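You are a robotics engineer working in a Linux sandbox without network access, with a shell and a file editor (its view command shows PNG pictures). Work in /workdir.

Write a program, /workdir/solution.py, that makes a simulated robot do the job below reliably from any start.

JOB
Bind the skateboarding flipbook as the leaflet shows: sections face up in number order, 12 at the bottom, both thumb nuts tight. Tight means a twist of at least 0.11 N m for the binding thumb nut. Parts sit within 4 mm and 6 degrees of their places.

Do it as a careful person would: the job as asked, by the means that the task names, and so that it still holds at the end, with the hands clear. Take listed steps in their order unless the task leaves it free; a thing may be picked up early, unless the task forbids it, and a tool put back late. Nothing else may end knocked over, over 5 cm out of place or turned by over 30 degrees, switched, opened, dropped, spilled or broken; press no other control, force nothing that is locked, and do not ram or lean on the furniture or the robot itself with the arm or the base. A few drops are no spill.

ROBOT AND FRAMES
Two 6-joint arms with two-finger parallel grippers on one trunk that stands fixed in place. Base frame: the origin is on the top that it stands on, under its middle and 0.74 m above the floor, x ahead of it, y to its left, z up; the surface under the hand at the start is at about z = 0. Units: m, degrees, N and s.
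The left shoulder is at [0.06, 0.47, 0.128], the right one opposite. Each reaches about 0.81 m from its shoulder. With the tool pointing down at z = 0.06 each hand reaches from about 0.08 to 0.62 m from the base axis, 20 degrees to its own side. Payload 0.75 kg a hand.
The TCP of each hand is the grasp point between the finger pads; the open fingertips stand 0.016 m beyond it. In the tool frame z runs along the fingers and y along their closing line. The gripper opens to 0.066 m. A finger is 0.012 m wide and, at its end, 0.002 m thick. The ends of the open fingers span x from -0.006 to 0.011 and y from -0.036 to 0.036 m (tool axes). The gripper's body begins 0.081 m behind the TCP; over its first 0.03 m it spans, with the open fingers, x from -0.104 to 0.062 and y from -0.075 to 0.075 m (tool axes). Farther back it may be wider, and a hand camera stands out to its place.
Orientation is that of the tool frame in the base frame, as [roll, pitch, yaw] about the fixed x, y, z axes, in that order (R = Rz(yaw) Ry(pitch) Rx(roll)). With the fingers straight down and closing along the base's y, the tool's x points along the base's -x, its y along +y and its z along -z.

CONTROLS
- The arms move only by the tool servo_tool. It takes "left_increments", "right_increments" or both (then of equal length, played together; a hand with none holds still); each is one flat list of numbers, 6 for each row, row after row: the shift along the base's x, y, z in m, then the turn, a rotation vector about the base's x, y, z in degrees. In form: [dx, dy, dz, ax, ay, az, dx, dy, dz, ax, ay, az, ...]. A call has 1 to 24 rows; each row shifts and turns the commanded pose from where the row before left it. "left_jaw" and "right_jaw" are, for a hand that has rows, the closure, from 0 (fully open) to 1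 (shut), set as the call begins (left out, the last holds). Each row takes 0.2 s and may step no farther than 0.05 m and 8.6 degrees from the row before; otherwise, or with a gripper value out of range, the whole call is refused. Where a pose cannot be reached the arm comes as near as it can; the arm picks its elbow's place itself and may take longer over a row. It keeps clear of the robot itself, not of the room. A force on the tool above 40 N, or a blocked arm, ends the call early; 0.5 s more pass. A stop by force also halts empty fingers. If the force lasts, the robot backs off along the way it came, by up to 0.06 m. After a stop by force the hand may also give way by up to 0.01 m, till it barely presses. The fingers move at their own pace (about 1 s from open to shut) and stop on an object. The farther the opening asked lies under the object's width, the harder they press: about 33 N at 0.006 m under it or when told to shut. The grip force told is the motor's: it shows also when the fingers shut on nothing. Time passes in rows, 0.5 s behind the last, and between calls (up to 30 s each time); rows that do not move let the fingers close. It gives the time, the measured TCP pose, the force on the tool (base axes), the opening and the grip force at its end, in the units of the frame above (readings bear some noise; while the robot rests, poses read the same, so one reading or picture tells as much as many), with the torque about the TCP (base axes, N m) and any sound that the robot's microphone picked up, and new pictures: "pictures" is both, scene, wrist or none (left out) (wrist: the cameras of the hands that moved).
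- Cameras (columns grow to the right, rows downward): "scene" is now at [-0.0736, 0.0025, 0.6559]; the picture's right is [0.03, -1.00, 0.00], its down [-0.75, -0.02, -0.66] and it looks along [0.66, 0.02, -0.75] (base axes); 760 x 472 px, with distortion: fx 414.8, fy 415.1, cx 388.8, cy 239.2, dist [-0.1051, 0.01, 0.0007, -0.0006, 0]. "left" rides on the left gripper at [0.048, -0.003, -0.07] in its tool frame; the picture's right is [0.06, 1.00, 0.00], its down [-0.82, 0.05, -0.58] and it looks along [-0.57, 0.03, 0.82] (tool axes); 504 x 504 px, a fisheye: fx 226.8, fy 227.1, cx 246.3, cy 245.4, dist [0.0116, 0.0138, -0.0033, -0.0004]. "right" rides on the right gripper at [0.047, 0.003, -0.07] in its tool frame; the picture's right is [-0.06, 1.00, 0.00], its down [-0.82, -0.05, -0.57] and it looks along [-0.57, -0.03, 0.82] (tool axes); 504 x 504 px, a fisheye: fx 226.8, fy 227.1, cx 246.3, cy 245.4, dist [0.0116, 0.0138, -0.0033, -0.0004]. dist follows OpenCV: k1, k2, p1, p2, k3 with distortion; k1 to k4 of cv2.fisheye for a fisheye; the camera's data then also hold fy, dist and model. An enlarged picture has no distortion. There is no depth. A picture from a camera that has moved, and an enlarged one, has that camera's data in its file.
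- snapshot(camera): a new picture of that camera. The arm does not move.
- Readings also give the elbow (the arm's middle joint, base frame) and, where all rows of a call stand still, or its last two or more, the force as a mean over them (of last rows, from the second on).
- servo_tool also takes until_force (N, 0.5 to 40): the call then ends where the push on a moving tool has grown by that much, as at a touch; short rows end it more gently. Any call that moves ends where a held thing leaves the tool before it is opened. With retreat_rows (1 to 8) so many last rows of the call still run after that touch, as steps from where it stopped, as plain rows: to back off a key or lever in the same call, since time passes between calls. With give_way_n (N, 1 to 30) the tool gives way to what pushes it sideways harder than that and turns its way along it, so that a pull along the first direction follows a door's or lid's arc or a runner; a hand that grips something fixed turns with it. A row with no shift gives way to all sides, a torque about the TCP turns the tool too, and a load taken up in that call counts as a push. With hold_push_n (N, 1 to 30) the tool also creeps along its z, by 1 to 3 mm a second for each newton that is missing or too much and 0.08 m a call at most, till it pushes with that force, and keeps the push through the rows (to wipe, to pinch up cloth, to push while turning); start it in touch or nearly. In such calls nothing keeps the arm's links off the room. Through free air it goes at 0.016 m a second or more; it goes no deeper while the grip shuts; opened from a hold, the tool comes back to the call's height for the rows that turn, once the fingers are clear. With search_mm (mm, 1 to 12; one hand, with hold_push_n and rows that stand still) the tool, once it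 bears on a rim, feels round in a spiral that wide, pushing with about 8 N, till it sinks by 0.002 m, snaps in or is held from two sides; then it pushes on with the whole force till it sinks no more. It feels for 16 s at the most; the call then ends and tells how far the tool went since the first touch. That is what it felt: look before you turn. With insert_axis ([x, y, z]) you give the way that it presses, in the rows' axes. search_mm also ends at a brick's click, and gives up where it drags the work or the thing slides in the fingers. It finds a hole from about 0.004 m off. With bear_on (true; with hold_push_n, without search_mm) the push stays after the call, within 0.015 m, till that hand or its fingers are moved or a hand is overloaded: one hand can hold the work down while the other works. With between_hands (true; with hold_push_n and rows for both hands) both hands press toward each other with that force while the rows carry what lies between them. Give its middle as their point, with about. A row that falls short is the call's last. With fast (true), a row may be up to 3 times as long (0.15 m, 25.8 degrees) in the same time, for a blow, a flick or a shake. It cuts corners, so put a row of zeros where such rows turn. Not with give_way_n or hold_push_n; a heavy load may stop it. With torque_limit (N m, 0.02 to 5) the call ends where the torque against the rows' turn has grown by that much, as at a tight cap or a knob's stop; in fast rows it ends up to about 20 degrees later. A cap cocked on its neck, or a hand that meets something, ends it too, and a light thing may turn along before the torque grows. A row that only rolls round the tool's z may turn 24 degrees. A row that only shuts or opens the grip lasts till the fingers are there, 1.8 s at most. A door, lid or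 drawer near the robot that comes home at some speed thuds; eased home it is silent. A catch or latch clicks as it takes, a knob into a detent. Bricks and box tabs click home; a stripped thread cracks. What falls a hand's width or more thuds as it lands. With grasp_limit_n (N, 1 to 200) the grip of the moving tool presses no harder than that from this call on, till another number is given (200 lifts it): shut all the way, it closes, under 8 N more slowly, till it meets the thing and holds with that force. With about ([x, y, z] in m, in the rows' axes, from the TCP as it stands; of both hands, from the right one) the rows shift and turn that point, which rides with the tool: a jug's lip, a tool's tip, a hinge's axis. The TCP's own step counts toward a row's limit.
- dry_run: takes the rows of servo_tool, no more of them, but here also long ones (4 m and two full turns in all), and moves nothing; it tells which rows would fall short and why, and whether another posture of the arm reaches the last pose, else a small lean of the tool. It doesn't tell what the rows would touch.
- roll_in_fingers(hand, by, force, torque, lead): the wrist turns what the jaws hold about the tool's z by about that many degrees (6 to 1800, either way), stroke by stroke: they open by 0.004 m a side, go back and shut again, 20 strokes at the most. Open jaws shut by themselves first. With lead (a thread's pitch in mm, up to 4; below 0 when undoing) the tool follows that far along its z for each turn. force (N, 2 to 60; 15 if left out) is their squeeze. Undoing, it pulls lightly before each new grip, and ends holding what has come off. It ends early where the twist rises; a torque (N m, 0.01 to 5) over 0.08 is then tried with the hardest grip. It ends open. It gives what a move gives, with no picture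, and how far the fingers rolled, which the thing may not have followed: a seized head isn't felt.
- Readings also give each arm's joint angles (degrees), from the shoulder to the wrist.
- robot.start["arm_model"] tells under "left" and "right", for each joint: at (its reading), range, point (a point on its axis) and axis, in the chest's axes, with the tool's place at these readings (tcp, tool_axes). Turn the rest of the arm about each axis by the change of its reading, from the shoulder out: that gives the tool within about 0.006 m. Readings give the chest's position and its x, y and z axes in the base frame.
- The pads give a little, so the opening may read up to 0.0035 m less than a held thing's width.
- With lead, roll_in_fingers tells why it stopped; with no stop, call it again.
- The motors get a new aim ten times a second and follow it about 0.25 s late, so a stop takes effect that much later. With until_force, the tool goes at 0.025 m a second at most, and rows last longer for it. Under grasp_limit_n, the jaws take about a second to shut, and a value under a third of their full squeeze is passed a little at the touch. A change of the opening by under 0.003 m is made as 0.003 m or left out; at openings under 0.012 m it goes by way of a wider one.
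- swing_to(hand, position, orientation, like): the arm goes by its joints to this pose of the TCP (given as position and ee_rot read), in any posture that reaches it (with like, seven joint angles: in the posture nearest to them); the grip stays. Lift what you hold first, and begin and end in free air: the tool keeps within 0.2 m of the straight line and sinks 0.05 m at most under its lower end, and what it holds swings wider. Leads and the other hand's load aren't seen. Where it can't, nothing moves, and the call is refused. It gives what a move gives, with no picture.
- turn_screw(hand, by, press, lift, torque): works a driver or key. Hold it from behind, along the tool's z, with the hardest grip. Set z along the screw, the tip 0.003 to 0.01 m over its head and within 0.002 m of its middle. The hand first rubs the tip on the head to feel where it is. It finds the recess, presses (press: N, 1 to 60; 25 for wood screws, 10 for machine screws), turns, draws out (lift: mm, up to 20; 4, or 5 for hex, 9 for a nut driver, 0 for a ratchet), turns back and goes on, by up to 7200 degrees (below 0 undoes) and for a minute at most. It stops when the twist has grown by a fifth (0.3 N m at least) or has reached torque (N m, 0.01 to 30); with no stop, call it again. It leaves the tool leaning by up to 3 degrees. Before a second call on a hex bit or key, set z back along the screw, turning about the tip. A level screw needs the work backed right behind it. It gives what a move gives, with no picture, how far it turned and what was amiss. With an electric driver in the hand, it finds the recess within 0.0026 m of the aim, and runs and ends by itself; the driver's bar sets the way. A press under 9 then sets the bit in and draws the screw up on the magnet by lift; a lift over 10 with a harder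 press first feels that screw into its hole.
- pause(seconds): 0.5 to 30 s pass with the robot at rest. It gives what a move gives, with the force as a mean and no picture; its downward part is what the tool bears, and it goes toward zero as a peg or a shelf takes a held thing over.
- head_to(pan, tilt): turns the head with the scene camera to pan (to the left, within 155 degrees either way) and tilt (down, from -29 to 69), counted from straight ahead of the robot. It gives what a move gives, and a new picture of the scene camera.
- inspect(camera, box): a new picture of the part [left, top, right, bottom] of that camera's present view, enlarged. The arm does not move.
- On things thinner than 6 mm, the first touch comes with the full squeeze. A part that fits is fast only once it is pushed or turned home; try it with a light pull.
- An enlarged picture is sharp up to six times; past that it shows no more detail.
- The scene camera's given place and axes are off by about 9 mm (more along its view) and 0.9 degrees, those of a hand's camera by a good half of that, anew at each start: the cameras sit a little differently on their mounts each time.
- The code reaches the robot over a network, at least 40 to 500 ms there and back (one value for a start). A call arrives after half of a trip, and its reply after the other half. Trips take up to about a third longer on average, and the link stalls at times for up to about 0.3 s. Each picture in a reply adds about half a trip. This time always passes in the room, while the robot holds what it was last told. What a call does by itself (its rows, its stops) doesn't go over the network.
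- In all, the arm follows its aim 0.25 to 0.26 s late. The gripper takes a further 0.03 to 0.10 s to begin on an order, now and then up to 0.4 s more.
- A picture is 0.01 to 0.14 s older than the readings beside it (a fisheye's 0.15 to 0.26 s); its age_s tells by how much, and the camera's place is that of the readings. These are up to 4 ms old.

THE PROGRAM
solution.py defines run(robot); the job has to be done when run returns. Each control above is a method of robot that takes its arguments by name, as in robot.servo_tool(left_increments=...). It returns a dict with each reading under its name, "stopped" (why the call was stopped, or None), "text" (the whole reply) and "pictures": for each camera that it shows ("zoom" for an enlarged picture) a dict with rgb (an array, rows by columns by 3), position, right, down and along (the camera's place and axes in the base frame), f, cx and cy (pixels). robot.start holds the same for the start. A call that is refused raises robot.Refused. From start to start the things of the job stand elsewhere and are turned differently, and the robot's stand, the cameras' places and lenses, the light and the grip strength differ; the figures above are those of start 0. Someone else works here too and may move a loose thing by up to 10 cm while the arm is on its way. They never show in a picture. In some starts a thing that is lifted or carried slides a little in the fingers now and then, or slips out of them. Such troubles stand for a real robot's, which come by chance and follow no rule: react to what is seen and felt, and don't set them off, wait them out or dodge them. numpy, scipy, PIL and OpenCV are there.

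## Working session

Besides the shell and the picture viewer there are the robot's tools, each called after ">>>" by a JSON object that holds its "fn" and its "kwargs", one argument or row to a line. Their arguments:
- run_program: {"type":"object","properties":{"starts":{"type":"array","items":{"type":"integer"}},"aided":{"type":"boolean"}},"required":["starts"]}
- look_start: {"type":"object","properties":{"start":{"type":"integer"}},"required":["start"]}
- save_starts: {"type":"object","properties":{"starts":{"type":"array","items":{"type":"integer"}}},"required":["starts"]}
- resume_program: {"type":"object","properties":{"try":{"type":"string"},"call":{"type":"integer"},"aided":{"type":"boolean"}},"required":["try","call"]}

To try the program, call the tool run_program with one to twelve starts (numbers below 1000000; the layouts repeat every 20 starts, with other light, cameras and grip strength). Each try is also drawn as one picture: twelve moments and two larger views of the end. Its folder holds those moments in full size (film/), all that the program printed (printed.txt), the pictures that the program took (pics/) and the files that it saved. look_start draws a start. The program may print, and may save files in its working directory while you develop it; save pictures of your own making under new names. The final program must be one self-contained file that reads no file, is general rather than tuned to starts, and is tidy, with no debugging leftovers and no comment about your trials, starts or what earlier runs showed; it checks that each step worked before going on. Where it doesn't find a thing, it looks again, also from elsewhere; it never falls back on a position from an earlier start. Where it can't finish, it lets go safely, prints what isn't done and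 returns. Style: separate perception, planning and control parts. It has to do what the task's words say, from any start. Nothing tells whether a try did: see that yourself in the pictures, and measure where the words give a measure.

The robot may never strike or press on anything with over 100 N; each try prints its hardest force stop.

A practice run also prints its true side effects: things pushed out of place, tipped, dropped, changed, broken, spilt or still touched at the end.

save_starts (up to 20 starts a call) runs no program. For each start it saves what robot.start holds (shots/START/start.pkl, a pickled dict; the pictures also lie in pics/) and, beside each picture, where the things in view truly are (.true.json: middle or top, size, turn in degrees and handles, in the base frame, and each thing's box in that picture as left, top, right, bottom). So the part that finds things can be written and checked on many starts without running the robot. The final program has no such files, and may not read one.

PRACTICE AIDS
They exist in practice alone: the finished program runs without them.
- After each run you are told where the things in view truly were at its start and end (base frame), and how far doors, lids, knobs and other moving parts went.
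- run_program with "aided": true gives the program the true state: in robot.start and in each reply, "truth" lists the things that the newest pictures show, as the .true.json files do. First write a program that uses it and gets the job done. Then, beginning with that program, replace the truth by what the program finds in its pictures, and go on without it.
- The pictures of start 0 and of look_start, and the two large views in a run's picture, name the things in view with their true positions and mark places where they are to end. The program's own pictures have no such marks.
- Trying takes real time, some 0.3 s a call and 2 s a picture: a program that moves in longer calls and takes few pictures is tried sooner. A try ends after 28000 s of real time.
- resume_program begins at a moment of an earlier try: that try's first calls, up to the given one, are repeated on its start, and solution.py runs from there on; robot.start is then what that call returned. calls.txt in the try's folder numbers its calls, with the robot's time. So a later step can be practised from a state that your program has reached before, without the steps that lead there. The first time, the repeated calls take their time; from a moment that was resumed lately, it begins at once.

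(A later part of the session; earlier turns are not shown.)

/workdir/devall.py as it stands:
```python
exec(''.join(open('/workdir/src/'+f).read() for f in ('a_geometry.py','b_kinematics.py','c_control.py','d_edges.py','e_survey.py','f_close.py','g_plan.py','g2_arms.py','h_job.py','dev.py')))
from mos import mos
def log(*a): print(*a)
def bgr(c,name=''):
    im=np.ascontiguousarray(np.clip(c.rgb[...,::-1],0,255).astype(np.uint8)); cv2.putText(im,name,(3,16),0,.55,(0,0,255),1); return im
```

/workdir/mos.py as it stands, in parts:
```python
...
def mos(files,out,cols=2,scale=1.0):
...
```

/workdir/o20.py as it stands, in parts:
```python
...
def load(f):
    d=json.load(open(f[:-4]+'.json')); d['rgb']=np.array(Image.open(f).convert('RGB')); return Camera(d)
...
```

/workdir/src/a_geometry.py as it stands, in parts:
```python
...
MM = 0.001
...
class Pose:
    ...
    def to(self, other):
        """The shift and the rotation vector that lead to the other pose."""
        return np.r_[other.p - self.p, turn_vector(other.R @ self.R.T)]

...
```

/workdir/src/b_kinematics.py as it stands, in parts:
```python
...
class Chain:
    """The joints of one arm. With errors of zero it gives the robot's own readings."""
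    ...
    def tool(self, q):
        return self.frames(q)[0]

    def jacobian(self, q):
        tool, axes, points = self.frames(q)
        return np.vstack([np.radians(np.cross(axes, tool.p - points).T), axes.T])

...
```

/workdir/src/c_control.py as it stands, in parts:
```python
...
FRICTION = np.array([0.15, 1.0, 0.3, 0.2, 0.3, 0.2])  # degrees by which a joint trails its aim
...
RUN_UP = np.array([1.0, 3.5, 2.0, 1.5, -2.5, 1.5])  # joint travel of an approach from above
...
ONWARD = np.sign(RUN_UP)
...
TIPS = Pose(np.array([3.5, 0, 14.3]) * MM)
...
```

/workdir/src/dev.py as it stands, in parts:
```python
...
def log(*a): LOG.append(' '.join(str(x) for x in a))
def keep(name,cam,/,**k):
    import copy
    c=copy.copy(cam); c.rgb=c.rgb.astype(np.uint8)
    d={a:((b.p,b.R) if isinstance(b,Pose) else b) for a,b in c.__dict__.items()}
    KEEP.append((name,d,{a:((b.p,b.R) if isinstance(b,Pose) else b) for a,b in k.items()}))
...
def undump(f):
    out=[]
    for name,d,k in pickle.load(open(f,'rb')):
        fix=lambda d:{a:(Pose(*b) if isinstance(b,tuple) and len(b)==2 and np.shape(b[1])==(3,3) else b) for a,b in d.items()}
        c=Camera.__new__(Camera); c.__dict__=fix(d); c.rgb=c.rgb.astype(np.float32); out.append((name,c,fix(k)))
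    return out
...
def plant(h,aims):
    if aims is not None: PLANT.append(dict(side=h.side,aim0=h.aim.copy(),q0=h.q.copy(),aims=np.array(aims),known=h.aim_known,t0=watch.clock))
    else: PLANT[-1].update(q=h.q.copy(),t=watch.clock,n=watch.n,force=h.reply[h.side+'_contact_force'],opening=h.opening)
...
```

```bash
cd /workdir; echo "--80"; grep -E "^(==|SLIPPED|FAILED|SEEK|MOVED|done|RETRY|  refined|  in place)" runs/035_start80/log.txt | cut -c1-150 | head -30; echo "--87";  grep -E "^(SOUND|SLIPPED|FAILED|SEEK|MOVED|  refined)|STRAY" -B1 runs/035_start87/log.txt | grep -v "^--" | cut -c1-170 | head -24
```

```text
--80
== section 12 right 20 55 70.7
  in place 0.96 [0.45 0.2 ]
done ([0.309, -0.049, 0.026], -91.0, 0)
== section 11 right 20 84 112.5
  in place 0.97 [0.38 0.4 ]
done ([0.31, -0.049, 0.029], -91.0, 0)
== section 10 left 20 126 175.4
  in place 0.96 [1.07 1.36]
done ([0.31, -0.049, 0.032], -90.0, 0)
== section 9 left 20 153 213.7
RETRY
  in place 0.98 [0.77 0.74]
done ([0.309, -0.05, 0.034], -90.0, 0)
== section 8 right 20 209 297.7
  in place 0.96 [0.61 0.3 ]
done ([0.309, -0.05, 0.037], -91.0, 0)
== section 7 left 20 241 345.4
  in place 1.0 [0.73 0.7 ]
done ([0.31, -0.049, 0.039], -89.0, 0)
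== section 6 right 20 271 389.5
SLIPPED 280 [ 278.77 -299.68  111.63] ([0.274, -0.356, 0.018], -89.0, 0)
FAILED 0.0659 ([0.274, -0.356, 0.018], -89.0, 0)
SEEK section 6 [ 279.6  -341.67  111.63] 1 ([0.274, -0.356, 0.018], -89.0, 0)
  in place 0.0 [0. 0.]
  refined 1.0 [ 276.96 -339.86   19.88] 2.0 0.1
== section 6 right 20 287 409.7
  in place 1.0 [0.69 0.64]
done ([0.309, -0.049, 0.042], -90.0, 0)
== section 5 left 20 322 464.9
RETRY
--87
card [0.44 0.07 0.25 0.   0.   0.03]
SOUND 221 left hand out of reach, approached as far as the arm can: row 2 (row 2: the arm would meet the robot's body; short by 0.003 m and 0.0 degrees)
down [ 0.35  1.23 -8.82  0.16 -0.21  0.09]
FAILED 0.0657 ([0.175, 0.305, 0.018], -90.0, 0)
SEEK section 7 [163.4  314.84  18.71] 1 ([0.175, 0.305, 0.018], -90.0, 0)
  number 7 7 0.92 0.92
  refined 1.0 [163.05 314.52  17.49] 0.6 0.1
  number 7 10 0.33 0.52
FAILED 0.0657 ([0.209, 0.001, 0.039], -90.0, 0)
SEEK section 7 [202.32  10.85  39.67] 1 ([0.209, 0.001, 0.039], -90.0, 0)
  lying 0.5
FAILED 0.0655 ([0.31, 0.055, 0.019], -90.0, 0)
SEEK spine bar [300.93  66.85  21.  ] 1 ([0.31, 0.055, 0.019], -90.0, 0)
  stray 0.9764705896377563 [0.3  0.07 0.02] 0
  refined 0.94 [300.95  66.44  22.11] 0.8 0.0
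```

```bash
cd /workdir; echo "--85"; grep -nE "NUTAT|MOVED|^nuts|== nut" runs/035_start85/log.txt | head -9 | cut -c1-200;  awk '/== nut/{p=1} p' runs/035_start85/log.txt | grep -vE "^(around|  turned|  tips)" | cut -c1-190 | head -24; echo "--80"; grep -E "^(==|SLIPPED|FAILED|SEEK|MOVED|done|RETRY|  refined|TWIST)" runs/035_start80/log.txt | cut -c1-190 | tail -n +21 | head -44; echo "--91"; grep MOVED runs/035_start91/log.txt
```

```text
--85
1:NUTAT 1 [0.401, -0.063, 0.016] 0
2:NUTAT 1 [0.387, -0.109, 0.016] 0
5:nuts [[ 390.25  -62.27   22.  ]
345:== nut right [0. 1. 0.] 758 1149.5
365:NUTAT 857 [0.31, 0.018, 0.017] 90
369:nuts []
370:nuts [[ 376.43 -107.87   22.  ]]
371:nuts [[ 375.91 -109.93   22.  ]
373:== nut left [ 0. -1.  0.] 870 1318.2
== nut right [0. 1. 0.] 758 1149.5
  nut 0.9 [391.08 -61.91  21.31] [-0.13 -0.09] [ 0.66  1.2  30.33]
  nut 0.9 [391.17 -62.15  20.69] [-0.01  0.07] [-0.5  -0.38 20.7 ]
down [ 1.58 -1.64 -0.18  0.12 -0.54  0.07]
  nut 0.93 [388.58 -63.   108.38] [ 0.74 -0.04] [-2.11  0.09  7.16]
post [-0.62  1.11  0.  ]
  nut 0.88 [284.05 -25.95  96.97] [-0.17 -0.36] [-2.07  0.1   7.08]
on [-0.92 -2.7  -3.87 -0.62  0.36 -0.15] [([0.292, -0.004, 0.078], -65.0, 1), ([0.387, -0.109, 0.016], -49.0, 0)]
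pressed [ 0.22 -1.6   1.44 -0.19  0.17  0.37] [([0.291, -0.004, 0.073], -65.0, 0), ([0.387, -0.109, 0.016], -49.0, 0)]
  nut 0.91 [281.84  -3.78  78.98] [1.16 2.8 ] [-1.38 -0.49 31.83]
  nut 0.91 [282.07  -3.89  78.98] [1.34 3.07] [ 0.46 -2.85 24.52]
  nut 0.9 [282.27  -3.82  78.76] [1.15 2.98] [ 0.09 -1.81 23.01]
  nut 0.88 [281.8   -3.74  78.75] [1.05 2.69] [-0.27 -0.32 26.46]
  TOO LOW or halted
NUTAT 857 [0.31, 0.018, 0.017] 90
  nut 0.34 [281.69  -2.28  73.37] [5.18 9.15] [ 2.34  0.1  21.75]
  nut 0.33 [283.46  -4.64  78.15] [5.1  9.11] [-5.12 -6.32 21.67]
  nut 0.36 [283.26  -2.37  78.72] [1.93 4.48] [ 7.28 -0.36 31.73]
nuts []
nuts [[ 376.43 -107.87   22.  ]]
nuts [[ 375.91 -109.93   22.  ]
 [ 296.66   16.69   22.  ]]
== nut left [ 0. -1.  0.] 870 1318.2
  nut 0.34 [298.93  23.79  12.12] [-0.08  0.09] [-5.41 -1.99 45.01]
--80
== section 5 left 20 322 464.9
RETRY
done ([0.309, -0.049, 0.044], -90.0, 0)
== section 4 left 20 361 521.0
done ([0.31, -0.05, 0.047], -89.0, 0)
== section 3 right 20 402 581.2
done ([0.31, -0.049, 0.049], -90.0, 0)
== section 2 left 20 431 622.7
SLIPPED 439 [272.06 179.63 111.29] ([0.272, 0.124, 0.018], -90.0, 0)
FAILED 0.0658 ([0.272, 0.124, 0.018], -90.0, 0)
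SEEK section 2 [272.43 137.63 111.29] 1 ([0.272, 0.124, 0.018], -90.0, 0)
  refined 1.0 [270.05 138.42  18.59] 0.7 0.1
== section 2 left 20 446 642.6
done ([0.31, -0.049, 0.052], -89.0, 0)
== section 1 right 20 483 698.5
done ([0.309, -0.05, 0.054], -90.0, 0)
== front cover right 30 513 739.5
RETRY
RETRY
RETRY
done ([0.308, -0.05, 0.056], -91.0, 0)
== spine bar left 20 578 827.4
done ([0.309, -0.008, 0.059], -90.0, 0)
== nut right [0. 1. 0.] 619 888.6
TWIST [([0.291, -0.007, 0.068], -114.0, 0), ([0.344, -0.142, 0.016], -50.0, 0)] ([0.309, -0.007, 0.06], -89.0, 0)
== nut right [0. 1. 0.] 967 1423.1
MOVED 1274 1 section 1 [0.309, -0.05, 0.054] [0.309, -0.048, 0.057] -90.0 3
MOVED 1276 1 section 1 [0.309, -0.048, 0.057] [0.309, -0.05, 0.054] -90.0 0
MOVED 1423 13 section 1 [0.309, -0.049, 0.054] [0.312, -0.049, 0.058] -87.0 5
TWIST [([0.291, -0.005, 0.068], -115.0, 2), ([0.328, -0.005, 0.068], -61.0, 2)] ([0.309, -0.006, 0.06], -89.0, 2)
--91
MOVED 649 2 section 1 [0.308, -0.05, 0.054] [0.312, -0.05, 0.054] -89.0 0
```

```bash
cd /workdir; cat > o21.py <<'E'
import pickle,numpy as np,sys
np.set_printoptions(precision=1,suppress=True,linewidth=200)
P=pickle.load(open(f'runs/{sys.argv[1]}/plant.pkl','rb'))
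for p in P:
    if int(sys.argv[2])<=p.get('n',0)<=int(sys.argv[3]): print(p['n'],len(p['aims']),int(p['known']),'aim',p['aims'][-1],'lead',p['aims'][-1]-p['q'],'F',p['force'])
E
python o21.py 035_start89 736 768
```

```text
736 3 1 aim [ 62.8  38.   59.6   2.4  82.3 -96.4] lead [-0.5 -0.1 -0.1  0.3  0.1 -1.6] F [0.3, -1.5, 6.5]
737 3 1 aim [  62.8   38.    59.6    2.4   82.3 -120.4] lead [-0.5 -0.1 -0.1  0.2  0.3 -1.4] F [2.3, -3.7, 6.3]
738 2 1 aim [  62.8   37.4   59.3    2.4   82.3 -120.4] lead [-0.5 -0.7 -0.3  0.2  0.3 -1.1] F [4.3, -4.8, 6.6]
739 2 1 aim [  62.8   37.4   59.3    2.4   82.3 -120.4] lead [-0.5 -0.7 -0.5 -0.   0.3 -1.2] F [2.1, -4.1, 1.8]
740 6 1 aim [  62.6   35.7   56.     2.2   86.4 -120.2] lead [-0.6 -2.3 -1.6 -0.1  1.  -1. ] F [-0.5, 0.5, -3.4]
742 31 1 aim [ 62.5  36.   56.6   2.6  85.9 119.3] lead [-0.8 -2.  -0.2 -0.  -0.1 -0.7] F [1.0, -1.6, 0.2]
744 6 1 aim [ 62.8  36.6  56.9   2.4  85.7 119.3] lead [-0.5 -0.5  0.1  0.1  0.1 -0.9] F [0.6, -1.8, 2.5]
745 5 1 aim [ 62.8  37.1  58.    2.4  84.6 119.3] lead [-0.6 -0.4 -0.   0.1  0.1 -0.9] F [1.2, -2.0, 2.6]
746 6 1 aim [ 62.8  36.6  56.9   2.4  85.7 119.3] lead [-0.5 -0.7  0.5  0.1 -0.3 -0.7] F [1.1, -1.6, 2.9]
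747 6 1 aim [ 62.8  36.9  58.4   2.4  84.3 119.5] lead [-0.6 -0.6 -0.1 -0.1  0.2 -0.9] F [-3.6, 7.4, -1.1]
748 6 1 aim [ 62.8  36.6  56.9   2.4  85.7 119.3] lead [-0.7 -0.8  0.7  0.2 -0.6 -1.3] F [1.2, -1.5, 2.9]
749 6 1 aim [ 62.8  36.6  56.9   2.4  85.7 119.3] lead [-0.7 -0.6  0.3  0.3  0.  -1.3] F [1.0, -2.1, 2.8]
750 6 1 aim [ 62.8  36.6  56.9   2.4  85.7 119.3] lead [-0.7 -0.4  0.2  0.3  0.1 -1.2] F [0.6, -2.9, 3.0]
751 6 1 aim [ 62.8  36.6  56.9   2.4  85.7 119.3] lead [-0.7 -0.8  0.5  0.3 -0.3 -1. ] F [-0.3, 0.4, 2.7]
752 6 1 aim [ 62.8  36.6  56.9   2.4  85.7 119.3] lead [-0.7 -0.8  0.5  0.2 -0.3 -1.1] F [-0.5, 1.0, 1.5]
753 6 1 aim [ 62.8  36.6  56.9   2.4  85.7 119.3] lead [-0.7 -0.5  0.1  0.2  0.1 -1.3] F [0.7, -1.7, 3.3]
754 2 1 aim [ 62.8  35.8  56.9   2.4  85.7 119.3] lead [-0.8 -1.4  0.1  0.3 -0.1 -1.3] F [-2.2, 5.3, -1.4]
755 3 1 aim [ 62.7  35.9  57.3   2.2  85.3 119.1] lead [-0.9 -1.2  0.2 -0.  -0.  -1.5] F [2.3, -4.1, 2.6]
756 3 1 aim [ 62.4  35.9  57.4   2.8  85.8 118.7] lead [-1.  -1.4  0.2  0.4  0.2 -1.6] F [2.9, -5.3, 2.2]
758 6 1 aim [ 62.8  36.6  56.9   2.4  85.6 119.3] lead [-0.8 -0.9  0.7  0.3 -0.5 -1.4] F [1.4, 0.4, 2.8]
759 6 1 aim [ 62.8  36.6  56.9   2.4  85.6 119.3] lead [-0.7 -0.6  0.1  0.1  0.1 -1.1] F [1.1, -1.7, 3.7]
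760 6 1 aim [ 62.8  36.6  56.9   2.4  85.6 119.3] lead [-0.7 -0.5  0.1  0.2 -0.  -1.2] F [0.4, -0.7, 2.8]
761 6 1 aim [ 62.8  36.6  56.9   2.4  85.6 119.3] lead [-0.8 -0.9  0.6  0.3 -0.5 -1.3] F [-1.6, 2.1, 1.8]
762 6 1 aim [ 62.8  36.6  56.9   2.4  85.6 119.3] lead [-0.9 -0.9  0.2  0.3  0.2 -1.4] F [-1.1, 5.1, -1.5]
763 6 1 aim [ 62.8  36.6  56.9   2.4  85.6 119.3] lead [-0.9 -0.7  0.3  0.3 -0.  -1.4] F [1.4, -2.0, 2.8]
764 6 1 aim [ 62.8  36.6  56.9   2.4  85.6 119.3] lead [-0.9 -0.7  0.2  0.5 -0.1 -1.4] F [0.7, -1.7, 1.6]
765 6 1 aim [ 62.8  36.6  56.9   2.4  85.6 119.3] lead [-0.7 -0.6 -0.1  0.2  0.2 -1. ] F [0.8, -2.0, 2.8]
766 2 1 aim [ 62.8  35.8  56.9   2.4  85.6 119.3] lead [-0.7 -1.4 -0.2  0.1  0.2 -1. ] F [-1.0, 3.6, -1.3]
767 3 1 aim [ 62.6  35.7  57.1   2.2  85.5 119.1] lead [-0.9 -1.5  0.1  0.1  0.  -1.2] F [1.5, -3.6, 1.4]
768 3 1 aim [ 62.2  35.4  57.3   2.8  85.6 118.6] lead [-1.1 -1.9  0.1  0.2  0.2 -1.5] F [-0.1, -1.0, -0.4]
```

```bash
cd /workdir; awk '/== nut/{n++} n==2' runs/035_start80/log.txt | grep -E "^(around|  turned|MOVED|TWIST|  TOO)" | sed -E 's/\[\(\[[^)]*\), \(/(/' | cut -c1-200 | tail -26
```

```text
around 1200 [1.04 0.14 0.37] ([0.328, -0.007, 0.071], 83.0, 0)] ([0.309, -0.007, 0.06], -89.0, 0)
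  turned 240 False [] [0.03 0.   0.01 0.06 0.06 0.03 0.03 0.01 0.03 0.08] z [3.7 3.1] [-3.8, 7.3, 2.0]
around 1230 [ 0.16 -1.   -0.79] ([0.328, -0.007, 0.07], -119.0, 0)] ([0.309, -0.007, 0.06], -89.0, 0)
  turned 240 False [] [0.02 0.03 0.06 0.06 0.04 0.03 0.04 0.02 0.03 0.04] z [5.  4.2] [-4.3, 5.8, 6.8]
around 1257 [-0.48  0.21 -1.17] ([0.328, -0.007, 0.07], 16.0, 0)] ([0.309, -0.007, 0.06], -89.0, 0)
  turned 240 False [] [ 0.03  0.07  0.02  0.01  0.02  0.01  0.07  0.04 -0.    0.02] z [5.4 3.1] [4.5, -9.1, 14.4]
MOVED 1274 1 section 1 [0.309, -0.05, 0.054] [0.309, -0.048, 0.057] -90.0 3
MOVED 1276 1 section 1 [0.309, -0.048, 0.057] [0.309, -0.05, 0.054] -90.0 0
around 1280 [-0.55  1.12 -3.15] ([0.328, -0.007, 0.069], 158.0, 0)] ([0.309, -0.007, 0.06], -89.0, 0)
around 1296 [ 0.06 -0.44 -2.03] ([0.328, -0.007, 0.069], 158.0, 0)] ([0.309, -0.007, 0.06], -89.0, 0)
around 1312 [0.68 0.05 1.17] ([0.328, -0.007, 0.069], 158.0, 0)] ([0.309, -0.007, 0.06], -89.0, 0)
  turned 240 False [] [ 0.04 -0.02  0.06  0.03  0.    0.02  0.05 -0.    0.02 -0.  ] z [3.2 2.4] [-0.8, 2.7, 5.0]
around 1349 [ 0.48 -1.09 -0.8 ] ([0.328, -0.007, 0.069], -64.0, 0)] ([0.309, -0.007, 0.06], -89.0, 0)
  turned 240 False [] [0.03 0.06 0.03 0.05 0.05 0.05 0.02 0.04 0.06 0.  ] z [4.2 3.5] [4.0, -8.5, 13.2]
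around 1381 [ 0.66 -0.18 -0.63] ([0.328, -0.007, 0.068], 79.0, 0)] ([0.309, -0.007, 0.06], -89.0, 0)
  turned 121 True [0.13 0.1  0.15 0.17 0.15] [0.05 0.05 0.02 0.04 0.06 0.   0.03 0.07 0.03 0.18] z [4.9 4.5] [-2.3, 1.7, 4.5]
around 1407 [-0.02  0.13 -0.22] ([0.328, -0.007, 0.068], -36.0, 0)] ([0.309, -0.007, 0.06], -89.0, 0)
  turned 69 True [0.18 0.16 0.13] [0.05 0.02 0.04 0.06 0.   0.03 0.07 0.03 0.18 0.29] z [3.9 1.7] [-1.3, 0.1, 8.6]
MOVED 1423 13 section 1 [0.309, -0.049, 0.054] [0.312, -0.049, 0.058] -87.0 5
around 1429 [-0.65 -0.58 -3.01] ([0.33, -0.005, 0.069], -9.0, 5)] ([0.31, -0.007, 0.062], -86.0, 5)
around 1440 [-0.27  0.54  0.17] ([0.33, -0.005, 0.069], -9.0, 5)] ([0.31, -0.007, 0.062], -86.0, 5)
  turned 35 True [0.08 0.1  0.05 0.09 0.09 0.16 0.15] [0.05 0.02 0.04 0.06 0.   0.03 0.07 0.03 0.18 0.29] z [3.8 2.7] [-0.5, -2.2, 7.7]
around 1466 [ 1.62 -0.36 -0.5 ] ([0.33, -0.007, 0.069], -35.0, 4)] ([0.31, -0.007, 0.061], -88.0, 4)
around 1480 [-0.43  0.29  0.51] ([0.33, -0.007, 0.069], -35.0, 4)] ([0.31, -0.007, 0.061], -88.0, 4)
  turned 69 True [0.19 0.16 0.13] [0.02 0.04 0.06 0.   0.03 0.07 0.03 0.18 0.29 0.25] z [3.2 1.5] [-0.5, 2.7, 5.4]
TWIST ([0.328, -0.005, 0.068], -61.0, 2)] ([0.309, -0.006, 0.06], -89.0, 2)
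```

```bash
cd /workdir; cat > o22.py <<'E'
exec(open('devall.py').read())
import glob
D=[]
for r in sorted(glob.glob('runs/035_*')):
    P=pickle.load(open(r+'/plant.pkl','rb'))
    for side in ('left','right'):
        S=[]
        for p in P:
            a=p['aims']
            if p['side']==side and len(a)==6 and 'q' in p and np.allclose(a[-1]-a[1],RUN_UP): S.append((p['q'],a[-1]-p['q']-FRICTION*ONWARD,p['n'],a[-1]))
        D.append((r,side,S))
def test(name,f):
    E=[];T=[]
    for r,side,S in D:
        ch=Chain(side)
        for i in range(3,len(S)):
            goal=S[i][3]-S[i-1][1]-FRICTION*ONWARD
            e=S[i][1]-f(S[:i],goal); E.append(e); T.append((ch.jacobian(S[i][0])@e)[:3]/MM)
    print(name,'rms',np.sqrt(np.mean(np.square(E),0)),'mm',np.sqrt(np.mean(np.square(T),0)),'p99',np.percentile(np.abs(E),99,0))
print(sum(len(S) for _,_,S in D),'mean',np.mean([s[1] for _,_,S in D for s in S],0))
test('nearest',lambda S,q:min(reversed(S),key=lambda s:np.abs(s[0]-q)[:3].sum())[1])
test('last',lambda S,q:S[-1][1])
for sc in (3,8,20):
  for dec in (.6,.8,.9):
    def f(S,q):
        d=np.array([np.abs(s[0]-q)[:3].sum() for s in S]); w=dec**np.arange(len(S))[::-1]/(1+(d/sc)**2)
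        return np.average([s[1] for s in S],0,w)
    test(f'k {sc} {dec}',f)
r,side,S=[d for d in D if '89' in d[0] and d[1]=='left'][0]
for r,side,S in D[18:20]:
    print(r,side); print(np.array([np.r_[s[2],s[1]] for s in S[::max(1,len(S)//12)]]))
E
python o22.py
```

```text
2226 mean [-0.47 -1.4  -0.61  0.22  0.62 -0.61]
nearest rms [0.15 0.29 0.47 0.21 0.37 0.29] mm [1.12 1.04 1.54] p99 [0.43 0.91 1.51 0.63 1.05 0.8 ]
last rms [0.15 0.29 0.46 0.21 0.35 0.29] mm [1.11 1.05 1.62] p99 [0.45 0.84 1.44 0.62 0.94 0.77]
k 3 0.6 rms [0.13 0.25 0.4  0.18 0.3  0.24] mm [0.95 0.89 1.28] p99 [0.38 0.76 1.2  0.52 0.77 0.63]
k 3 0.8 rms [0.13 0.25 0.4  0.17 0.3  0.24] mm [0.95 0.89 1.27] p99 [0.38 0.77 1.23 0.51 0.81 0.62]
k 3 0.9 rms [0.14 0.26 0.42 0.18 0.31 0.25] mm [1.01 0.94 1.32] p99 [0.37 0.79 1.3  0.51 0.84 0.64]
k 8 0.6 rms [0.12 0.25 0.39 0.17 0.3  0.23] mm [0.93 0.87 1.26] p99 [0.37 0.75 1.19 0.52 0.76 0.62]
k 8 0.8 rms [0.13 0.25 0.4  0.17 0.3  0.23] mm [0.94 0.88 1.25] p99 [0.37 0.77 1.23 0.5  0.8  0.62]
k 8 0.9 rms [0.14 0.27 0.43 0.18 0.31 0.25] mm [1.02 0.94 1.31] p99 [0.37 0.84 1.35 0.51 0.88 0.62]
k 20 0.6 rms [0.12 0.25 0.39 0.17 0.29 0.23] mm [0.92 0.86 1.25] p99 [0.37 0.76 1.17 0.52 0.76 0.6 ]
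k 20 0.8 rms [0.13 0.25 0.4  0.17 0.3  0.23] mm [0.94 0.87 1.24] p99 [0.36 0.79 1.25 0.5  0.81 0.6 ]
k 20 0.9 rms [0.14 0.27 0.44 0.18 0.32 0.25] mm [1.02 0.94 1.31] p99 [0.37 0.84 1.38 0.49 0.91 0.64]
runs/035_start89 left
[[ 120.     -0.18   -1.14   -0.63    0.26    0.39   -0.25]
 [ 580.     -0.33   -0.83   -1.15    0.11    0.73   -0.57]
 [ 762.     -1.09   -1.87   -0.12    0.06    0.47   -1.59]
 [ 806.     -1.47   -2.     -0.16    0.47    0.76   -1.9 ]
 [ 846.     -2.     -2.23    0.01    0.65    1.3    -2.33]
 [ 890.     -2.37   -2.31   -0.36    0.88    1.75   -2.78]
 [ 930.     -2.85   -2.18   -1.25    1.45    2.28   -3.39]
 [ 974.     -3.13   -1.61   -2.79    1.62    3.15   -3.48]
 [1014.     -3.62   -1.85   -2.76    2.1     3.17   -4.04]
 [1058.     -4.02   -1.99   -3.09    2.02    4.06   -4.33]
 [1098.     -4.47   -2.54   -2.76    2.53    3.94   -5.13]
 [1142.     -5.05   -3.15   -2.3     3.07    3.97   -5.89]
 [1182.     -5.31   -2.71   -3.92    3.23    4.67   -5.96]]
runs/035_start89 right
[[ 60.     0.08  -1.12  -0.12   0.08   0.13   0.04]
 [ 74.    -0.03  -1.24  -0.31   0.28   0.09  -0.14]
 [101.     0.04  -0.85  -0.8   -0.1    0.56   0.31]
 [184.     0.01  -0.92  -0.48   0.2    0.35   0.1 ]
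 [194.    -0.03  -0.98  -0.86   0.15   0.65   0.08]
 [252.     0.04  -1.09  -0.4    0.35   0.29   0.04]
 [334.     0.05  -0.69  -0.93   0.19   0.53  -0.05]
 [392.     0.02  -0.63  -1.03  -0.09   0.53   0.07]
 [403.     0.04  -0.69  -0.85   0.21   0.43   0.03]
 [431.     0.02  -0.79  -0.44   0.23  -0.03  -0.41]
 [443.     0.13  -0.82  -0.62  -0.14   0.11  -0.02]
 [456.     0.22  -0.66  -0.88  -0.25   0.17   0.24]
 [518.     0.34  -0.73  -0.57  -0.09   0.26   0.1 ]
 [535.     0.13  -0.79  -0.79  -0.08   0.4   -0.06]]
```

```bash
cd /workdir; python - <<'E'
import re
s=open('o22.py').read()
s=s[:s.index("for sc in")]+'''
for dec in (.5,.6,.7):
    test(f'exp {dec}',lambda S,q:np.average([s[1] for s in S],0,dec**np.arange(len(S))[::-1]))
print(np.mean([s[1] for _,_,S in D for s in S[:8]],0))
'''
exec(s)
E
cat > o23.py <<'E'
import glob,re,numpy as np,sys
np.set_printoptions(precision=1,suppress=True,linewidth=200)
ok=[];bad=[];noon=0
for r in sorted(glob.glob(sys.argv[1])):
    L=open(r+'/log.txt').read().split('\n'); on=None; sunk=None; name=''
    for l in L:
        if l.startswith('== nut'): break
        if l.startswith('=='): name=l
        if l.startswith('on'): on=np.array(re.findall(r'\[([^\]]*)\]',l)[0].split(),float)
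        if l.startswith('sunk'): sunk=np.array(re.findall(r'\[([^\]]*)\]',l)[0].split(),float); t=l[l.index('('):] if '(' in l else ''
        if l.startswith('RETRY'):
            if on is None: noon+=1
            else: bad.append((r[-2:],name[3:24],on[[0,1,2,5]],sunk))
            on=None
        if l.startswith('done') and on is not None: ok.append(np.r_[on[[0,1,2,5]],sunk]); on=None
print('no aim',noon,'bad',len(bad),'ok',len(ok),np.mean(ok,0),np.std(ok,0))
for b in bad[:int(sys.argv[2])]: print(*b)
E
python o23.py 'runs/035_*' 70
```

```text
2226 mean [-0.47 -1.4  -0.61  0.22  0.62 -0.61]
nearest rms [0.15 0.29 0.47 0.21 0.37 0.29] mm [1.12 1.04 1.54] p99 [0.43 0.91 1.51 0.63 1.05 0.8 ]
last rms [0.15 0.29 0.46 0.21 0.35 0.29] mm [1.11 1.05 1.62] p99 [0.45 0.84 1.44 0.62 0.94 0.77]
exp 0.5 rms [0.13 0.25 0.39 0.18 0.3  0.24] mm [0.94 0.88 1.33] p99 [0.38 0.76 1.15 0.55 0.79 0.65]
exp 0.6 rms [0.12 0.25 0.39 0.17 0.29 0.23] mm [0.93 0.87 1.3 ] p99 [0.37 0.76 1.16 0.53 0.79 0.63]
exp 0.7 rms [0.12 0.25 0.39 0.17 0.29 0.23] mm [0.92 0.86 1.27] p99 [0.36 0.77 1.23 0.51 0.78 0.63]
[-0.04 -1.21 -0.31  0.01  0.16 -0.06]
no aim 4 bad 60 ok 168 [ 0.2 -0.   0.4 -0.   4.9  5. ] [0.4 0.4 0.9 0.3 1.  1.1]
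80 section 9 left 20 153 [-1.8  3.4 -4.1 -0.4] [0.3 0. ]
80 section 5 left 20 322 [-0.1  0.7 -3.1 -0.2] [1.5 1.5]
80 front cover right 30  [ 0.5  0.7 -0.4  0.1] [2.1 2. ]
80 front cover right 30  [ 0.5 -0.2 -0.3  0.2] [2.3 2.3]
80 front cover right 30  [ 0.   0.2 -2.2 -0. ] [0.3 0.2]
81 section 10 left 20 12 [-0.   0.9 -4.5  0.1] [ 0.1 -0. ]
81 section 6 right 20 26 [ 0.1 -0.4 -3.4  0.2] [0.9 1.2]
82 section 12 right 20 5 [-0.9 -1.5 -3.7  0.3] [0.9 1. ]
82 section 12 right 20 5 [-0.8 -0.7 -3.1  0.2] [1.5 1.4]
82 section 11 right 20 1 [ 0.7  0.1 -2.1  0.4] [2.  2.5]
82 section 11 right 20 1 [-0.7 -0.8 -3.7  0.3] [0.8 0.8]
82 section 1 right 20 49 [ 0.2 -0.8 -4.2  0.3] [0.2 0.4]
83 section 7 left 20 219 [ 0.   0.5 -2.5 -0.5] [2.2 1.9]
83 section 6 right 20 25 [-0.5 -1.7 -4.5  0.3] [ 0.  -0.3]
83 section 1 right 20 41 [-0.7 -0.8 -3.5  0. ] [1. 1.]
83 front cover right 30  [ 0.7  0.3 -0.5  0.1] [1.6 1.2]
83 front cover right 30  [ 0.3 -0.4 -0.3  0.1] [1.9 1.6]
84 section 12 right 20 5 [-1.1 -2.2 -3.8  0.4] [0.6 0.5]
85 section 12 right 20 5 [-0.9 -2.4 -4.5  0.7] [-0.5 -0.6]
85 section 7 left 20 247 [-0.9  1.3 -3.6 -0.4] [0.7 0.8]
85 section 6 right 20 30 [-0.8 -1.4 -4.6  0.5] [-0.2 -0.1]
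85 section 3 right 20 45 [-0.5 -1.1 -3.9  0.2] [0.5 0.5]
85 section 3 right 20 45 [-0.2 -2.1 -4.2  0.4] [-0.  -0.3]
85 section 3 right 20 45 [-0.3 -1.2 -3.5  0.1] [0.9 0.7]
85 section 1 right 20 57 [-0.3 -1.1 -4.2  0.3] [ 0.1 -0.1]
85 section 1 right 20 57 [ 0.1 -1.3 -4.1  0.3] [0.1 0.2]
85 front cover right 30  [-1.2 -0.5 -1.7  0.8] [1.9 1.4]
85 spine bar left 20 698 [-0.2  1.2 -2.2 -0.3] [1.  0.8]
86 section 6 right 20 27 [-1.9 -2.3 -4.6  0.2] [-0.1 -0.2]
86 section 2 left 20 466 [-0.1  2.4 -4.7 -0. ] [-0.3 -0.1]
86 section 2 left 20 466 [ 0.5  0.6 -3.  -0.3] [1.5 1.6]
86 section 1 right 20 52 [ 0.8 -0.5 -3.2 -0.1] [0.9 1.4]
86 section 1 right 20 52 [ 0.6  0.1 -2.6  0.3] [1.8 1.9]
86 section 1 right 20 52 [-1.3 -1.7 -4.1  0.4] [0.4 0.3]
86 front cover right 30  [-0.6 -0.7 -2.   0.4] [1.4 1.3]
87 section 6 right 10 27 [-0.8 -1.9 -3.6  0.2] [0.9 0.9]
87 section 6 right 10 27 [-0.1 -1.3 -4.4  0.1] [0.2 0.1]
87 front cover left 20 5 [-0.1  0.6 -2.3 -0.4] [0.7 0.8]
88 section 9 left 20 168 [-1.   2.9 -4.9 -0.3] [-0.2 -0.7]
88 section 7 left 20 262 [-0.2  1.2 -3.2  0.1] [1.4 1.1]
88 section 6 right 20 30 [-1.4 -1.2 -3.5  0.3] [0.9 1.1]
89 front cover right 30  [ 0.1  0.5 -2.4  0.2] [2.4 2.2]
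90 section 9 left 20 160 [-0.3  0.6 -2.2 -0.4] [1.8 1.8]
90 section 9 left 20 160 [-0.1  2.6 -5.5 -0.3] [-1.  -1.3]
90 section 4 left 20 371 [ 0.1 -0.2 -2.6  0. ] [2.1 1.9]
90 section 4 left 20 371 [-0.2  0.8 -2.5  0.1] [2.1 1.9]
90 section 3 right 20 43 [-1.4 -3.1 -4.9  0.4] [-0.4 -0.3]
90 section 2 left 20 479 [-0.9  1.1 -2.6 -0.1] [1.9 1.8]
90 front cover left 30 5 [ 0.1  0.5 -4.4 -0.3] [-0.1 -0.7]
90 spine bar right 20 63 [0.7 0.8 0.9 0.1] [1.2 1.3]
90 spine bar right 20 63 [ 0.2  1.  -0.1  0. ] [0.3 0.2]
90 spine bar right 20 63 [ 0.4  0.5  0.2 -0.1] [0.8 0.9]
90 spine bar right 20 63 [-0.2 -0.6 -0.5 -0.1] [-0.8 -0.8]
90 spine bar right 20 76 [ 0.2 -0.5 -2.2  0.3] [0.1 0.4]
91 section 2 left 20 369 [-0.4  1.1 -3.9 -0. ] [0.7 0.6]
91 section 2 left 20 369 [-0.9  1.1 -4.2 -0. ] [0.5 0.1]
91 front cover right 30  [ 0.5  0.4 -2.2  0.3] [1.9 1.9]
91 front cover right 30  [ 0.2 -1.1 -2.5  0.1] [1.8 1.5]
91 spine bar left 20 539 [ 0.   0.7 -3.  -0.2] [1.9 1. ]
91 spine bar left 20 539 [-0.8  1.5 -3.5 -0. ] [-0.2 -0.7]
```

```bash
cd /workdir; cat > o24.py <<'E'
exec(open('devall.py').read())
import sys
np.set_printoptions(precision=2,suppress=True,linewidth=200)
P=pickle.load(open(f'runs/{sys.argv[1]}/plant.pkl','rb'))
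for p in P:
    if int(sys.argv[2])<=p.get('n',0)<=int(sys.argv[3]):
        ch=Chain(p['side']); d=(ch.tool(p['q0'])@TIPS).to(ch.tool(p['q'])@TIPS)[:3]/MM
        print(p['n'],len(p['aims']),'cmd',(p['aims'][-1]-p['aim0'])[:5],'got',(p['q']-p['q0'])[:5],'lead',(p['aims'][-1]-p['q'])[[1,2,4]],'mm',d.round(1))
E
python o24.py 035_start85 772 790; echo; python o24.py 035_start90 170 192
```

```text
772 2 cmd [ 1.33  4.24 -8.53 -0.19  4.7 ] got [ 1.35  3.97 -6.94 -0.12  4.19] lead [-0.28 -1.72  0.81] mm [-4.8 16.6  0.4]
773 6 cmd [-0.35 -0.49  1.77 -0.21 -1.79] got [-0.35 -0.96  1.22 -0.63 -1.52] lead [ 0.2  -1.17  0.54] mm [ 5.3 -1.5  2.6]
774 7 cmd [ 0.28  1.29  0.    0.65 -0.99] got [ 0.2   1.89 -0.17  0.97 -0.74] lead [-0.4  -1.01  0.29] mm [ -4.    4.2 -16.5]
775 6 cmd [-0.3  -0.54 -1.04 -0.3   1.23] got [-0.08 -0.42 -1.83 -0.43  1.34] lead [-0.53 -0.22  0.18] mm [ 3.6  2.1 13.4]
776 5 cmd [ 0.18  0.11  1.55  0.18 -1.34] got [ 0.19  0.02  1.93 -0.06 -1.85] lead [-0.43 -0.6   0.69] mm [ -2.1  -0.7 -10.2]
777 2 cmd [0.   0.   0.08 0.27 0.  ] got [-0.03  0.18  0.    0.59  0.22] lead [-0.61 -0.53  0.47] mm [-2.2 -0.1 -1.8]
778 6 cmd [-0.18 -0.11 -1.63 -0.45  1.34] got [-0.6  -0.14 -2.16 -0.52  1.76] lead [-0.58 -0.    0.05] mm [ 8.  -0.5 12.6]
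779 6 cmd [ 0.55  0.05  1.76  0.17 -1.46] got [ 0.85  0.03  2.15  0.02 -1.76] lead [-0.56 -0.39  0.36] mm [ -8.2   0.9 -11.4]
780 6 cmd [-0.55 -0.05 -1.76 -0.17  1.46] got [-0.61 -0.08 -1.94  0.02  1.55] lead [-0.53 -0.21  0.27] mm [ 6.2  0.1 10.8]
781 5 cmd [ 0.35  0.1   1.57  0.14 -1.27] got [ 0.29  0.01  1.83  0.12 -1.42] lead [-0.44 -0.47  0.42] mm [-4.  -1.1 -9.6]
782 2 cmd [ 0.1   0.11  0.    0.05 -0.09] got [ 0.11  0.12  0.03 -0.    0.09] lead [-0.45 -0.49  0.24] mm [-1.1 -0.1 -1.2]
783 2 cmd [ 0.    0.    0.    0.05 -0.19] got [ 0.01 -0.04  0.22 -0.   -0.18] lead [-0.41 -0.71  0.23] mm [-0.2 -0.2 -0.8]
784 2 cmd [ 0.    0.    0.    0.03 -0.25] got [ 0.01  0.28 -0.23  0.    0.18] lead [-0.69 -0.48 -0.21] mm [-0.   0.1 -1.3]
785 3 cmd [ 0.    0.08  0.89  0.01 -1.36] got [ 0.05 -0.01  0.42 -0.01 -1.52] lead [-0.59 -0.   -0.04] mm [ 1.2  3.7 -1.9]
786 4 cmd [0.   0.44 0.24 0.   0.  ] got [ 0.07  0.27  0.54 -0.01 -0.34] lead [-0.42 -0.3   0.29] mm [-1.1 -1.1 -5.3]
787 2 cmd [ 0.   -0.44 -0.24  0.    0.  ] got [-0.06 -0.01 -0.    0.18  0.11] lead [-0.85 -0.54  0.19] mm [-0.2 -0.3  0.1]
788 2 cmd [0. 0. 0. 0. 0.] got [ 0.03  0.02 -0.01  0.   -0.01] lead [-0.87 -0.53  0.2 ] mm [-0.2  0.2 -0.1]
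789 4 cmd [0. 0. 0. 0. 0.] got [ 0.    0.03 -0.03 -0.    0.  ] lead [-0.9 -0.5  0.2] mm [ 0.   0.1 -0.1]
790 4 cmd [-0.28 -1.7  -2.29 -0.14  3.08] got [-0.21 -0.03 -2.   -0.11  2.74] lead [-2.56 -0.78  0.54] mm [ 1.7 -2.1 10.7]

170 10 cmd [ 24.61  20.44 -24.22  -7.67  -0.08] got [ 24.34  18.73 -25.03  -7.57   0.33] lead [-0.3   0.07 -0.26] mm [ -73.3 -191.   -23.2]
171 6 cmd [-0.2  -0.08  0.78 -0.1  -1.15] got [-0.03 -0.08  0.79 -0.36 -1.2 ] lead [-0.3   0.05 -0.21] mm [ 1.9  0.6 -3.2]
173 2 cmd [-1.4  -5.47  6.05  0.74 -2.18] got [-1.22 -3.46  6.53  1.01 -2.46] lead [-2.32 -0.43  0.07] mm [-2.4 21.6 -3.8]
174 6 cmd [ 0.02  2.17 -0.38 -0.56 -0.32] got [-0.58 -0.   -0.68 -0.29  0.2 ] lead [-0.15 -0.13 -0.45] mm [6.8 0.7 3.7]
175 7 cmd [ 0.56  0.78  1.02  0.31 -1.41] got [ 0.76  0.54  1.58  0.03 -2.19] lead [ 0.09 -0.69  0.33] mm [ -5.8  -2.2 -12.4]
176 2 cmd [ 0.    0.17  0.    0.13 -0.06] got [0.09 0.32 0.07 0.51 0.05] lead [-0.06 -0.75  0.22] mm [-2.4 -0.6 -3.1]
177 6 cmd [-0.56 -0.95 -1.02 -0.44  1.48] got [-0.51 -0.78 -1.52 -0.89  1.73] lead [-0.23 -0.25 -0.04] mm [ 6.8  1.4 14.1]
178 6 cmd [ 0.28  0.72  0.89  0.6  -1.06] got [ 0.14  0.7   0.72  0.98 -0.73] lead [-0.21 -0.09 -0.37] mm [-4.2 -0.8 -9.5]
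179 3 cmd [ 0.09  0.11  0.34  0.   -0.55] got [ 0.01  0.22  0.07  0.02 -0.31] lead [-0.33  0.18 -0.61] mm [ 0.3 -0.4 -2.2]
180 2 cmd [ 0.07  0.    0.13  0.   -0.09] got [ 0.07  0.03  0.37 -0.05 -0.34] lead [-0.36 -0.06 -0.36] mm [-0.7  0.5 -2.2]
181 6 cmd [-0.47 -0.85 -1.17 -0.27  1.67] got [-0.53 -0.98 -0.92 -0.66  1.38] lead [-0.23 -0.3  -0.08] mm [ 5.7  2.6 12.8]
182 6 cmd [ 0.54  0.74  0.68  0.36 -1.06] got [ 0.46  0.92  0.23  0.57 -0.86] lead [-0.41  0.14 -0.28] mm [-4.2 -3.7 -8.8]
183 3 cmd [ 0.11  0.    0.42  0.   -0.28] got [ 0.26  0.04  0.77  0.08 -0.5 ] lead [-0.45 -0.21 -0.06] mm [-3.3  0.8 -4.4]
184 6 cmd [-0.66 -0.74 -1.1  -0.36  1.35] got [-0.74 -1.3  -0.67 -0.37  1.19] lead [ 0.11 -0.64  0.1 ] mm [ 6.6  3.2 14.8]
185 6 cmd [ 0.56  1.03  0.41  0.12 -0.92] got [ 0.71  1.22  0.35  0.04 -0.81] lead [-0.08 -0.58 -0.02] mm [ -5.6  -2.9 -12.7]
186 2 cmd [ 0.    0.    0.13  0.   -0.34] got [-0.    0.18 -0.03  0.06 -0.  ] lead [-0.26 -0.41 -0.35] mm [-0.1 -0.1 -1.4]
187 4 cmd [ 0.    0.44  0.55  0.   -1.1 ] got [-0.03  0.22  0.59  0.13 -1.27] lead [-0.03 -0.45 -0.19] mm [ 1.1 -0.8 -4.2]
189 6 cmd [-0.31 -3.46 -2.34 -0.37  3.88] got [ 0.01 -1.05 -1.66 -0.62  3.22] lead [-2.44 -1.13  0.47] mm [-0.9  1.8 16.2]
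190 2 cmd [ 1.32  5.05 -5.03 -0.13  1.05] got [ 1.19  3.05 -5.41 -0.16  1.48] lead [-0.44 -0.75  0.04] mm [ -0.1 -21.4   2.4]
191 6 cmd [-0.36 -0.05  1.34  0.21 -1.74] got [-0.53 -0.17  0.56  0.36 -1.28] lead [-0.32  0.03 -0.42] mm [ 5.1  0.3 -0.3]
```

```bash
cd /workdir; sed -n 353,365p runs/035_start85/log.txt | cut -c1-200; cat > o25.py <<'E'
import glob,re,numpy as np,sys
np.set_printoptions(precision=1,suppress=True,linewidth=200)
A=lambda s:[np.array(x.replace(',',' ').split(),float) for x in re.findall(r'\[([^\[\]]*)\]',s)]
for r in sorted(glob.glob(sys.argv[1])):
    L=open(r+'/log.txt').read().split('\n')
    for i,l in enumerate(L):
        if l.startswith('pressed'):
            on=A(L[i-1]); pr=A(l); n=[x for x in L[i+1:i+4] if x.startswith('  nut')]
            print(r[-3:],'on',on[0][:3],'pr',pr[0][:3],n[0][5:10],A(n[0])[0][2],A(n[0])[1], re.findall(r'0\.0[67]\d\], [-\d.]+, \d+',l)[-1][:5])
E
python o25.py 'runs/035_*'
```

```text
on [-0.92 -2.7  -3.87 -0.62  0.36 -0.15] [([0.292, -0.004, 0.078], -65.0, 1), ([0.387, -0.109, 0.016], -49.0, 0)]
pressed [ 0.22 -1.6   1.44 -0.19  0.17  0.37] [([0.291, -0.004, 0.073], -65.0, 0), ([0.387, -0.109, 0.016], -49.0, 0)]
  nut 0.91 [281.84  -3.78  78.98] [1.16 2.8 ] [-1.38 -0.49 31.83]
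around 802 [ 0.19  1.43 -2.06] [([0.291, -0.004, 0.073], -65.0, 3)] ([0.309, -0.008, 0.059], -90.0, 0)
  nut 0.91 [282.07  -3.89  78.98] [1.34 3.07] [ 0.46 -2.85 24.52]
around 815 [ 1.39 -0.44  2.31] [([0.291, -0.004, 0.073], -65.0, 3)] ([0.309, -0.008, 0.059], -90.0, 0)
  nut 0.9 [282.27  -3.82  78.76] [1.15 2.98] [ 0.09 -1.81 23.01]
around 835 [-0.65  2.72 -2.34] [([0.291, -0.004, 0.073], -65.0, 3)] ([0.309, -0.008, 0.059], -90.0, 0)
  nut 0.88 [281.8   -3.74  78.75] [1.05 2.69] [-0.27 -0.32 26.46]
around 843 [-0.48  0.34 -0.17] [([0.291, -0.004, 0.073], -65.0, 3)] ([0.309, -0.008, 0.059], -90.0, 0)
  TOO LOW or halted
  turned 126 False [ 0.03  0.   -0.05 -0.01 -0.01 -0.02] [0.03 0.05 0.1 ] z [2.9 2.4] [1.3, 0.8, 5.7]
NUTAT 857 [0.31, 0.018, 0.017] 90
t80 on [-0.5 -0.2 -2.5] pr [0.  0.8 2.3]  0.88 78.73 [0.  0.1] 0.073
t80 on [0.3 0.9 1.7] pr [0.1 0.7 1.9]  0.93 78.93 [-0.5 -0.1] 0.073
t81 on [-0.4 -0.2 -0.3] pr [ 0.3 -0.3  1. ]  0.93 77.4 [-1.  -0.8] 0.073
t81 on [-0.  -0.3 -0.2] pr [ 0.2 -0.3  1.6]  0.91 77.86 [-0.7 -0.3] 0.073
t82 on [-0.   1.4 -2.7] pr [1.2 0.7 2.4]  0.83 77.9 [0.  0.2] 0.073
t82 on [-0.2 -0.1 -1.9] pr [ 0.6 -0.2  0.5]  0.9  77.93 [0.  0.6] 0.073
t83 on [ 0.6 -1.2 -2.2] pr [ 0.6 -0.   0.8]  0.91 78.5 [-0.4 -0.4] 0.073
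t83 on [ 0.6  0.2 -2.7] pr [0.2 0.4 1.2]  0.81 78.02 [-0.2 -0.3] 0.073
t84 on [-0.1 -0.4  1.8] pr [-0.1 -0.4  1.9]  0.88 78.2 [-0.4 -0.2] 0.073
t84 on [ 0.2 -0.2 -1.9] pr [0.4 0.3 1.2]  0.95 77.92 [-0.7 -0.3] 0.073
t85 on [-0.9 -2.7 -3.9] pr [ 0.2 -1.6  1.4]  0.91 78.98 [1.2 2.8] 0.073
t85 on [ 0.6  0.3 -1.6] pr [-0.3  1.   1.5]  0.88 78.87 [ 0.2 -0.1] 0.073
t86 on [ 0.6  1.2 -0.7] pr [0.5 0.7 1.7]  0.91 78.04 [0.6 0. ] 0.073
t86 on [-0.2 -1.7 -4.6] pr [ 0.9 -0.6  1.2]  0.98 78.64 [-0.2 -0.4] 0.073
t87 on [ 1.6 -0.1  1. ] pr [ 1.6 -0.3  1.3]  0.93 79.6 [-0.3 -0.5] 0.073
t87 on [0.9 0.  0.1] pr [0.9 0.  0.1]  0.93 79.25 [-0.2 -0.7] 0.068
t88 on [0.1 0.8 2.2] pr [-0.   0.7  2.4]  0.9  78.94 [-0.5 -0.2] 0.073
t88 on [ 0.7 -0.3 -0.2] pr [ 0.5 -0.4  1.2]  0.91 79.13 [-0.4  0.1] 0.073
t89 on [-0.1 -0.3 -2.2] pr [ 0.5 -0.2  0.9]  0.79 77.46 [-0.  -0.2] 0.073
t90 on [ 1.4 -0.9 -1.6] pr [ 1.  -0.7  1.4]  0.95 80.77 [-0.2  0.5] 0.068
t91 on [ 0.3 -0.1  0.1] pr [ 2.9 -1.1  1.4]  0.91 79.24 [-0.1  0.3] 0.073
t91 on [ 0.1  0.6 -0.6] pr [0.  0.5 0.8]  0.88 78.9 [-0.4  0.1] 0.073
```

```bash
cd /workdir; cat > o19.py <<'E'
exec(open('devall.py').read())
K=undump(f'runs/035_start85/keep.pkl')
S=[k for k in K if k[0] in('nut',)]
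ims=[bgr(c,f'{n}') for n,c,k in [S[4]]+S[-6:-1]]
mos(ims,'pics/a.png',3,0.9)
E
python o19.py
```

```text
(no output)
```

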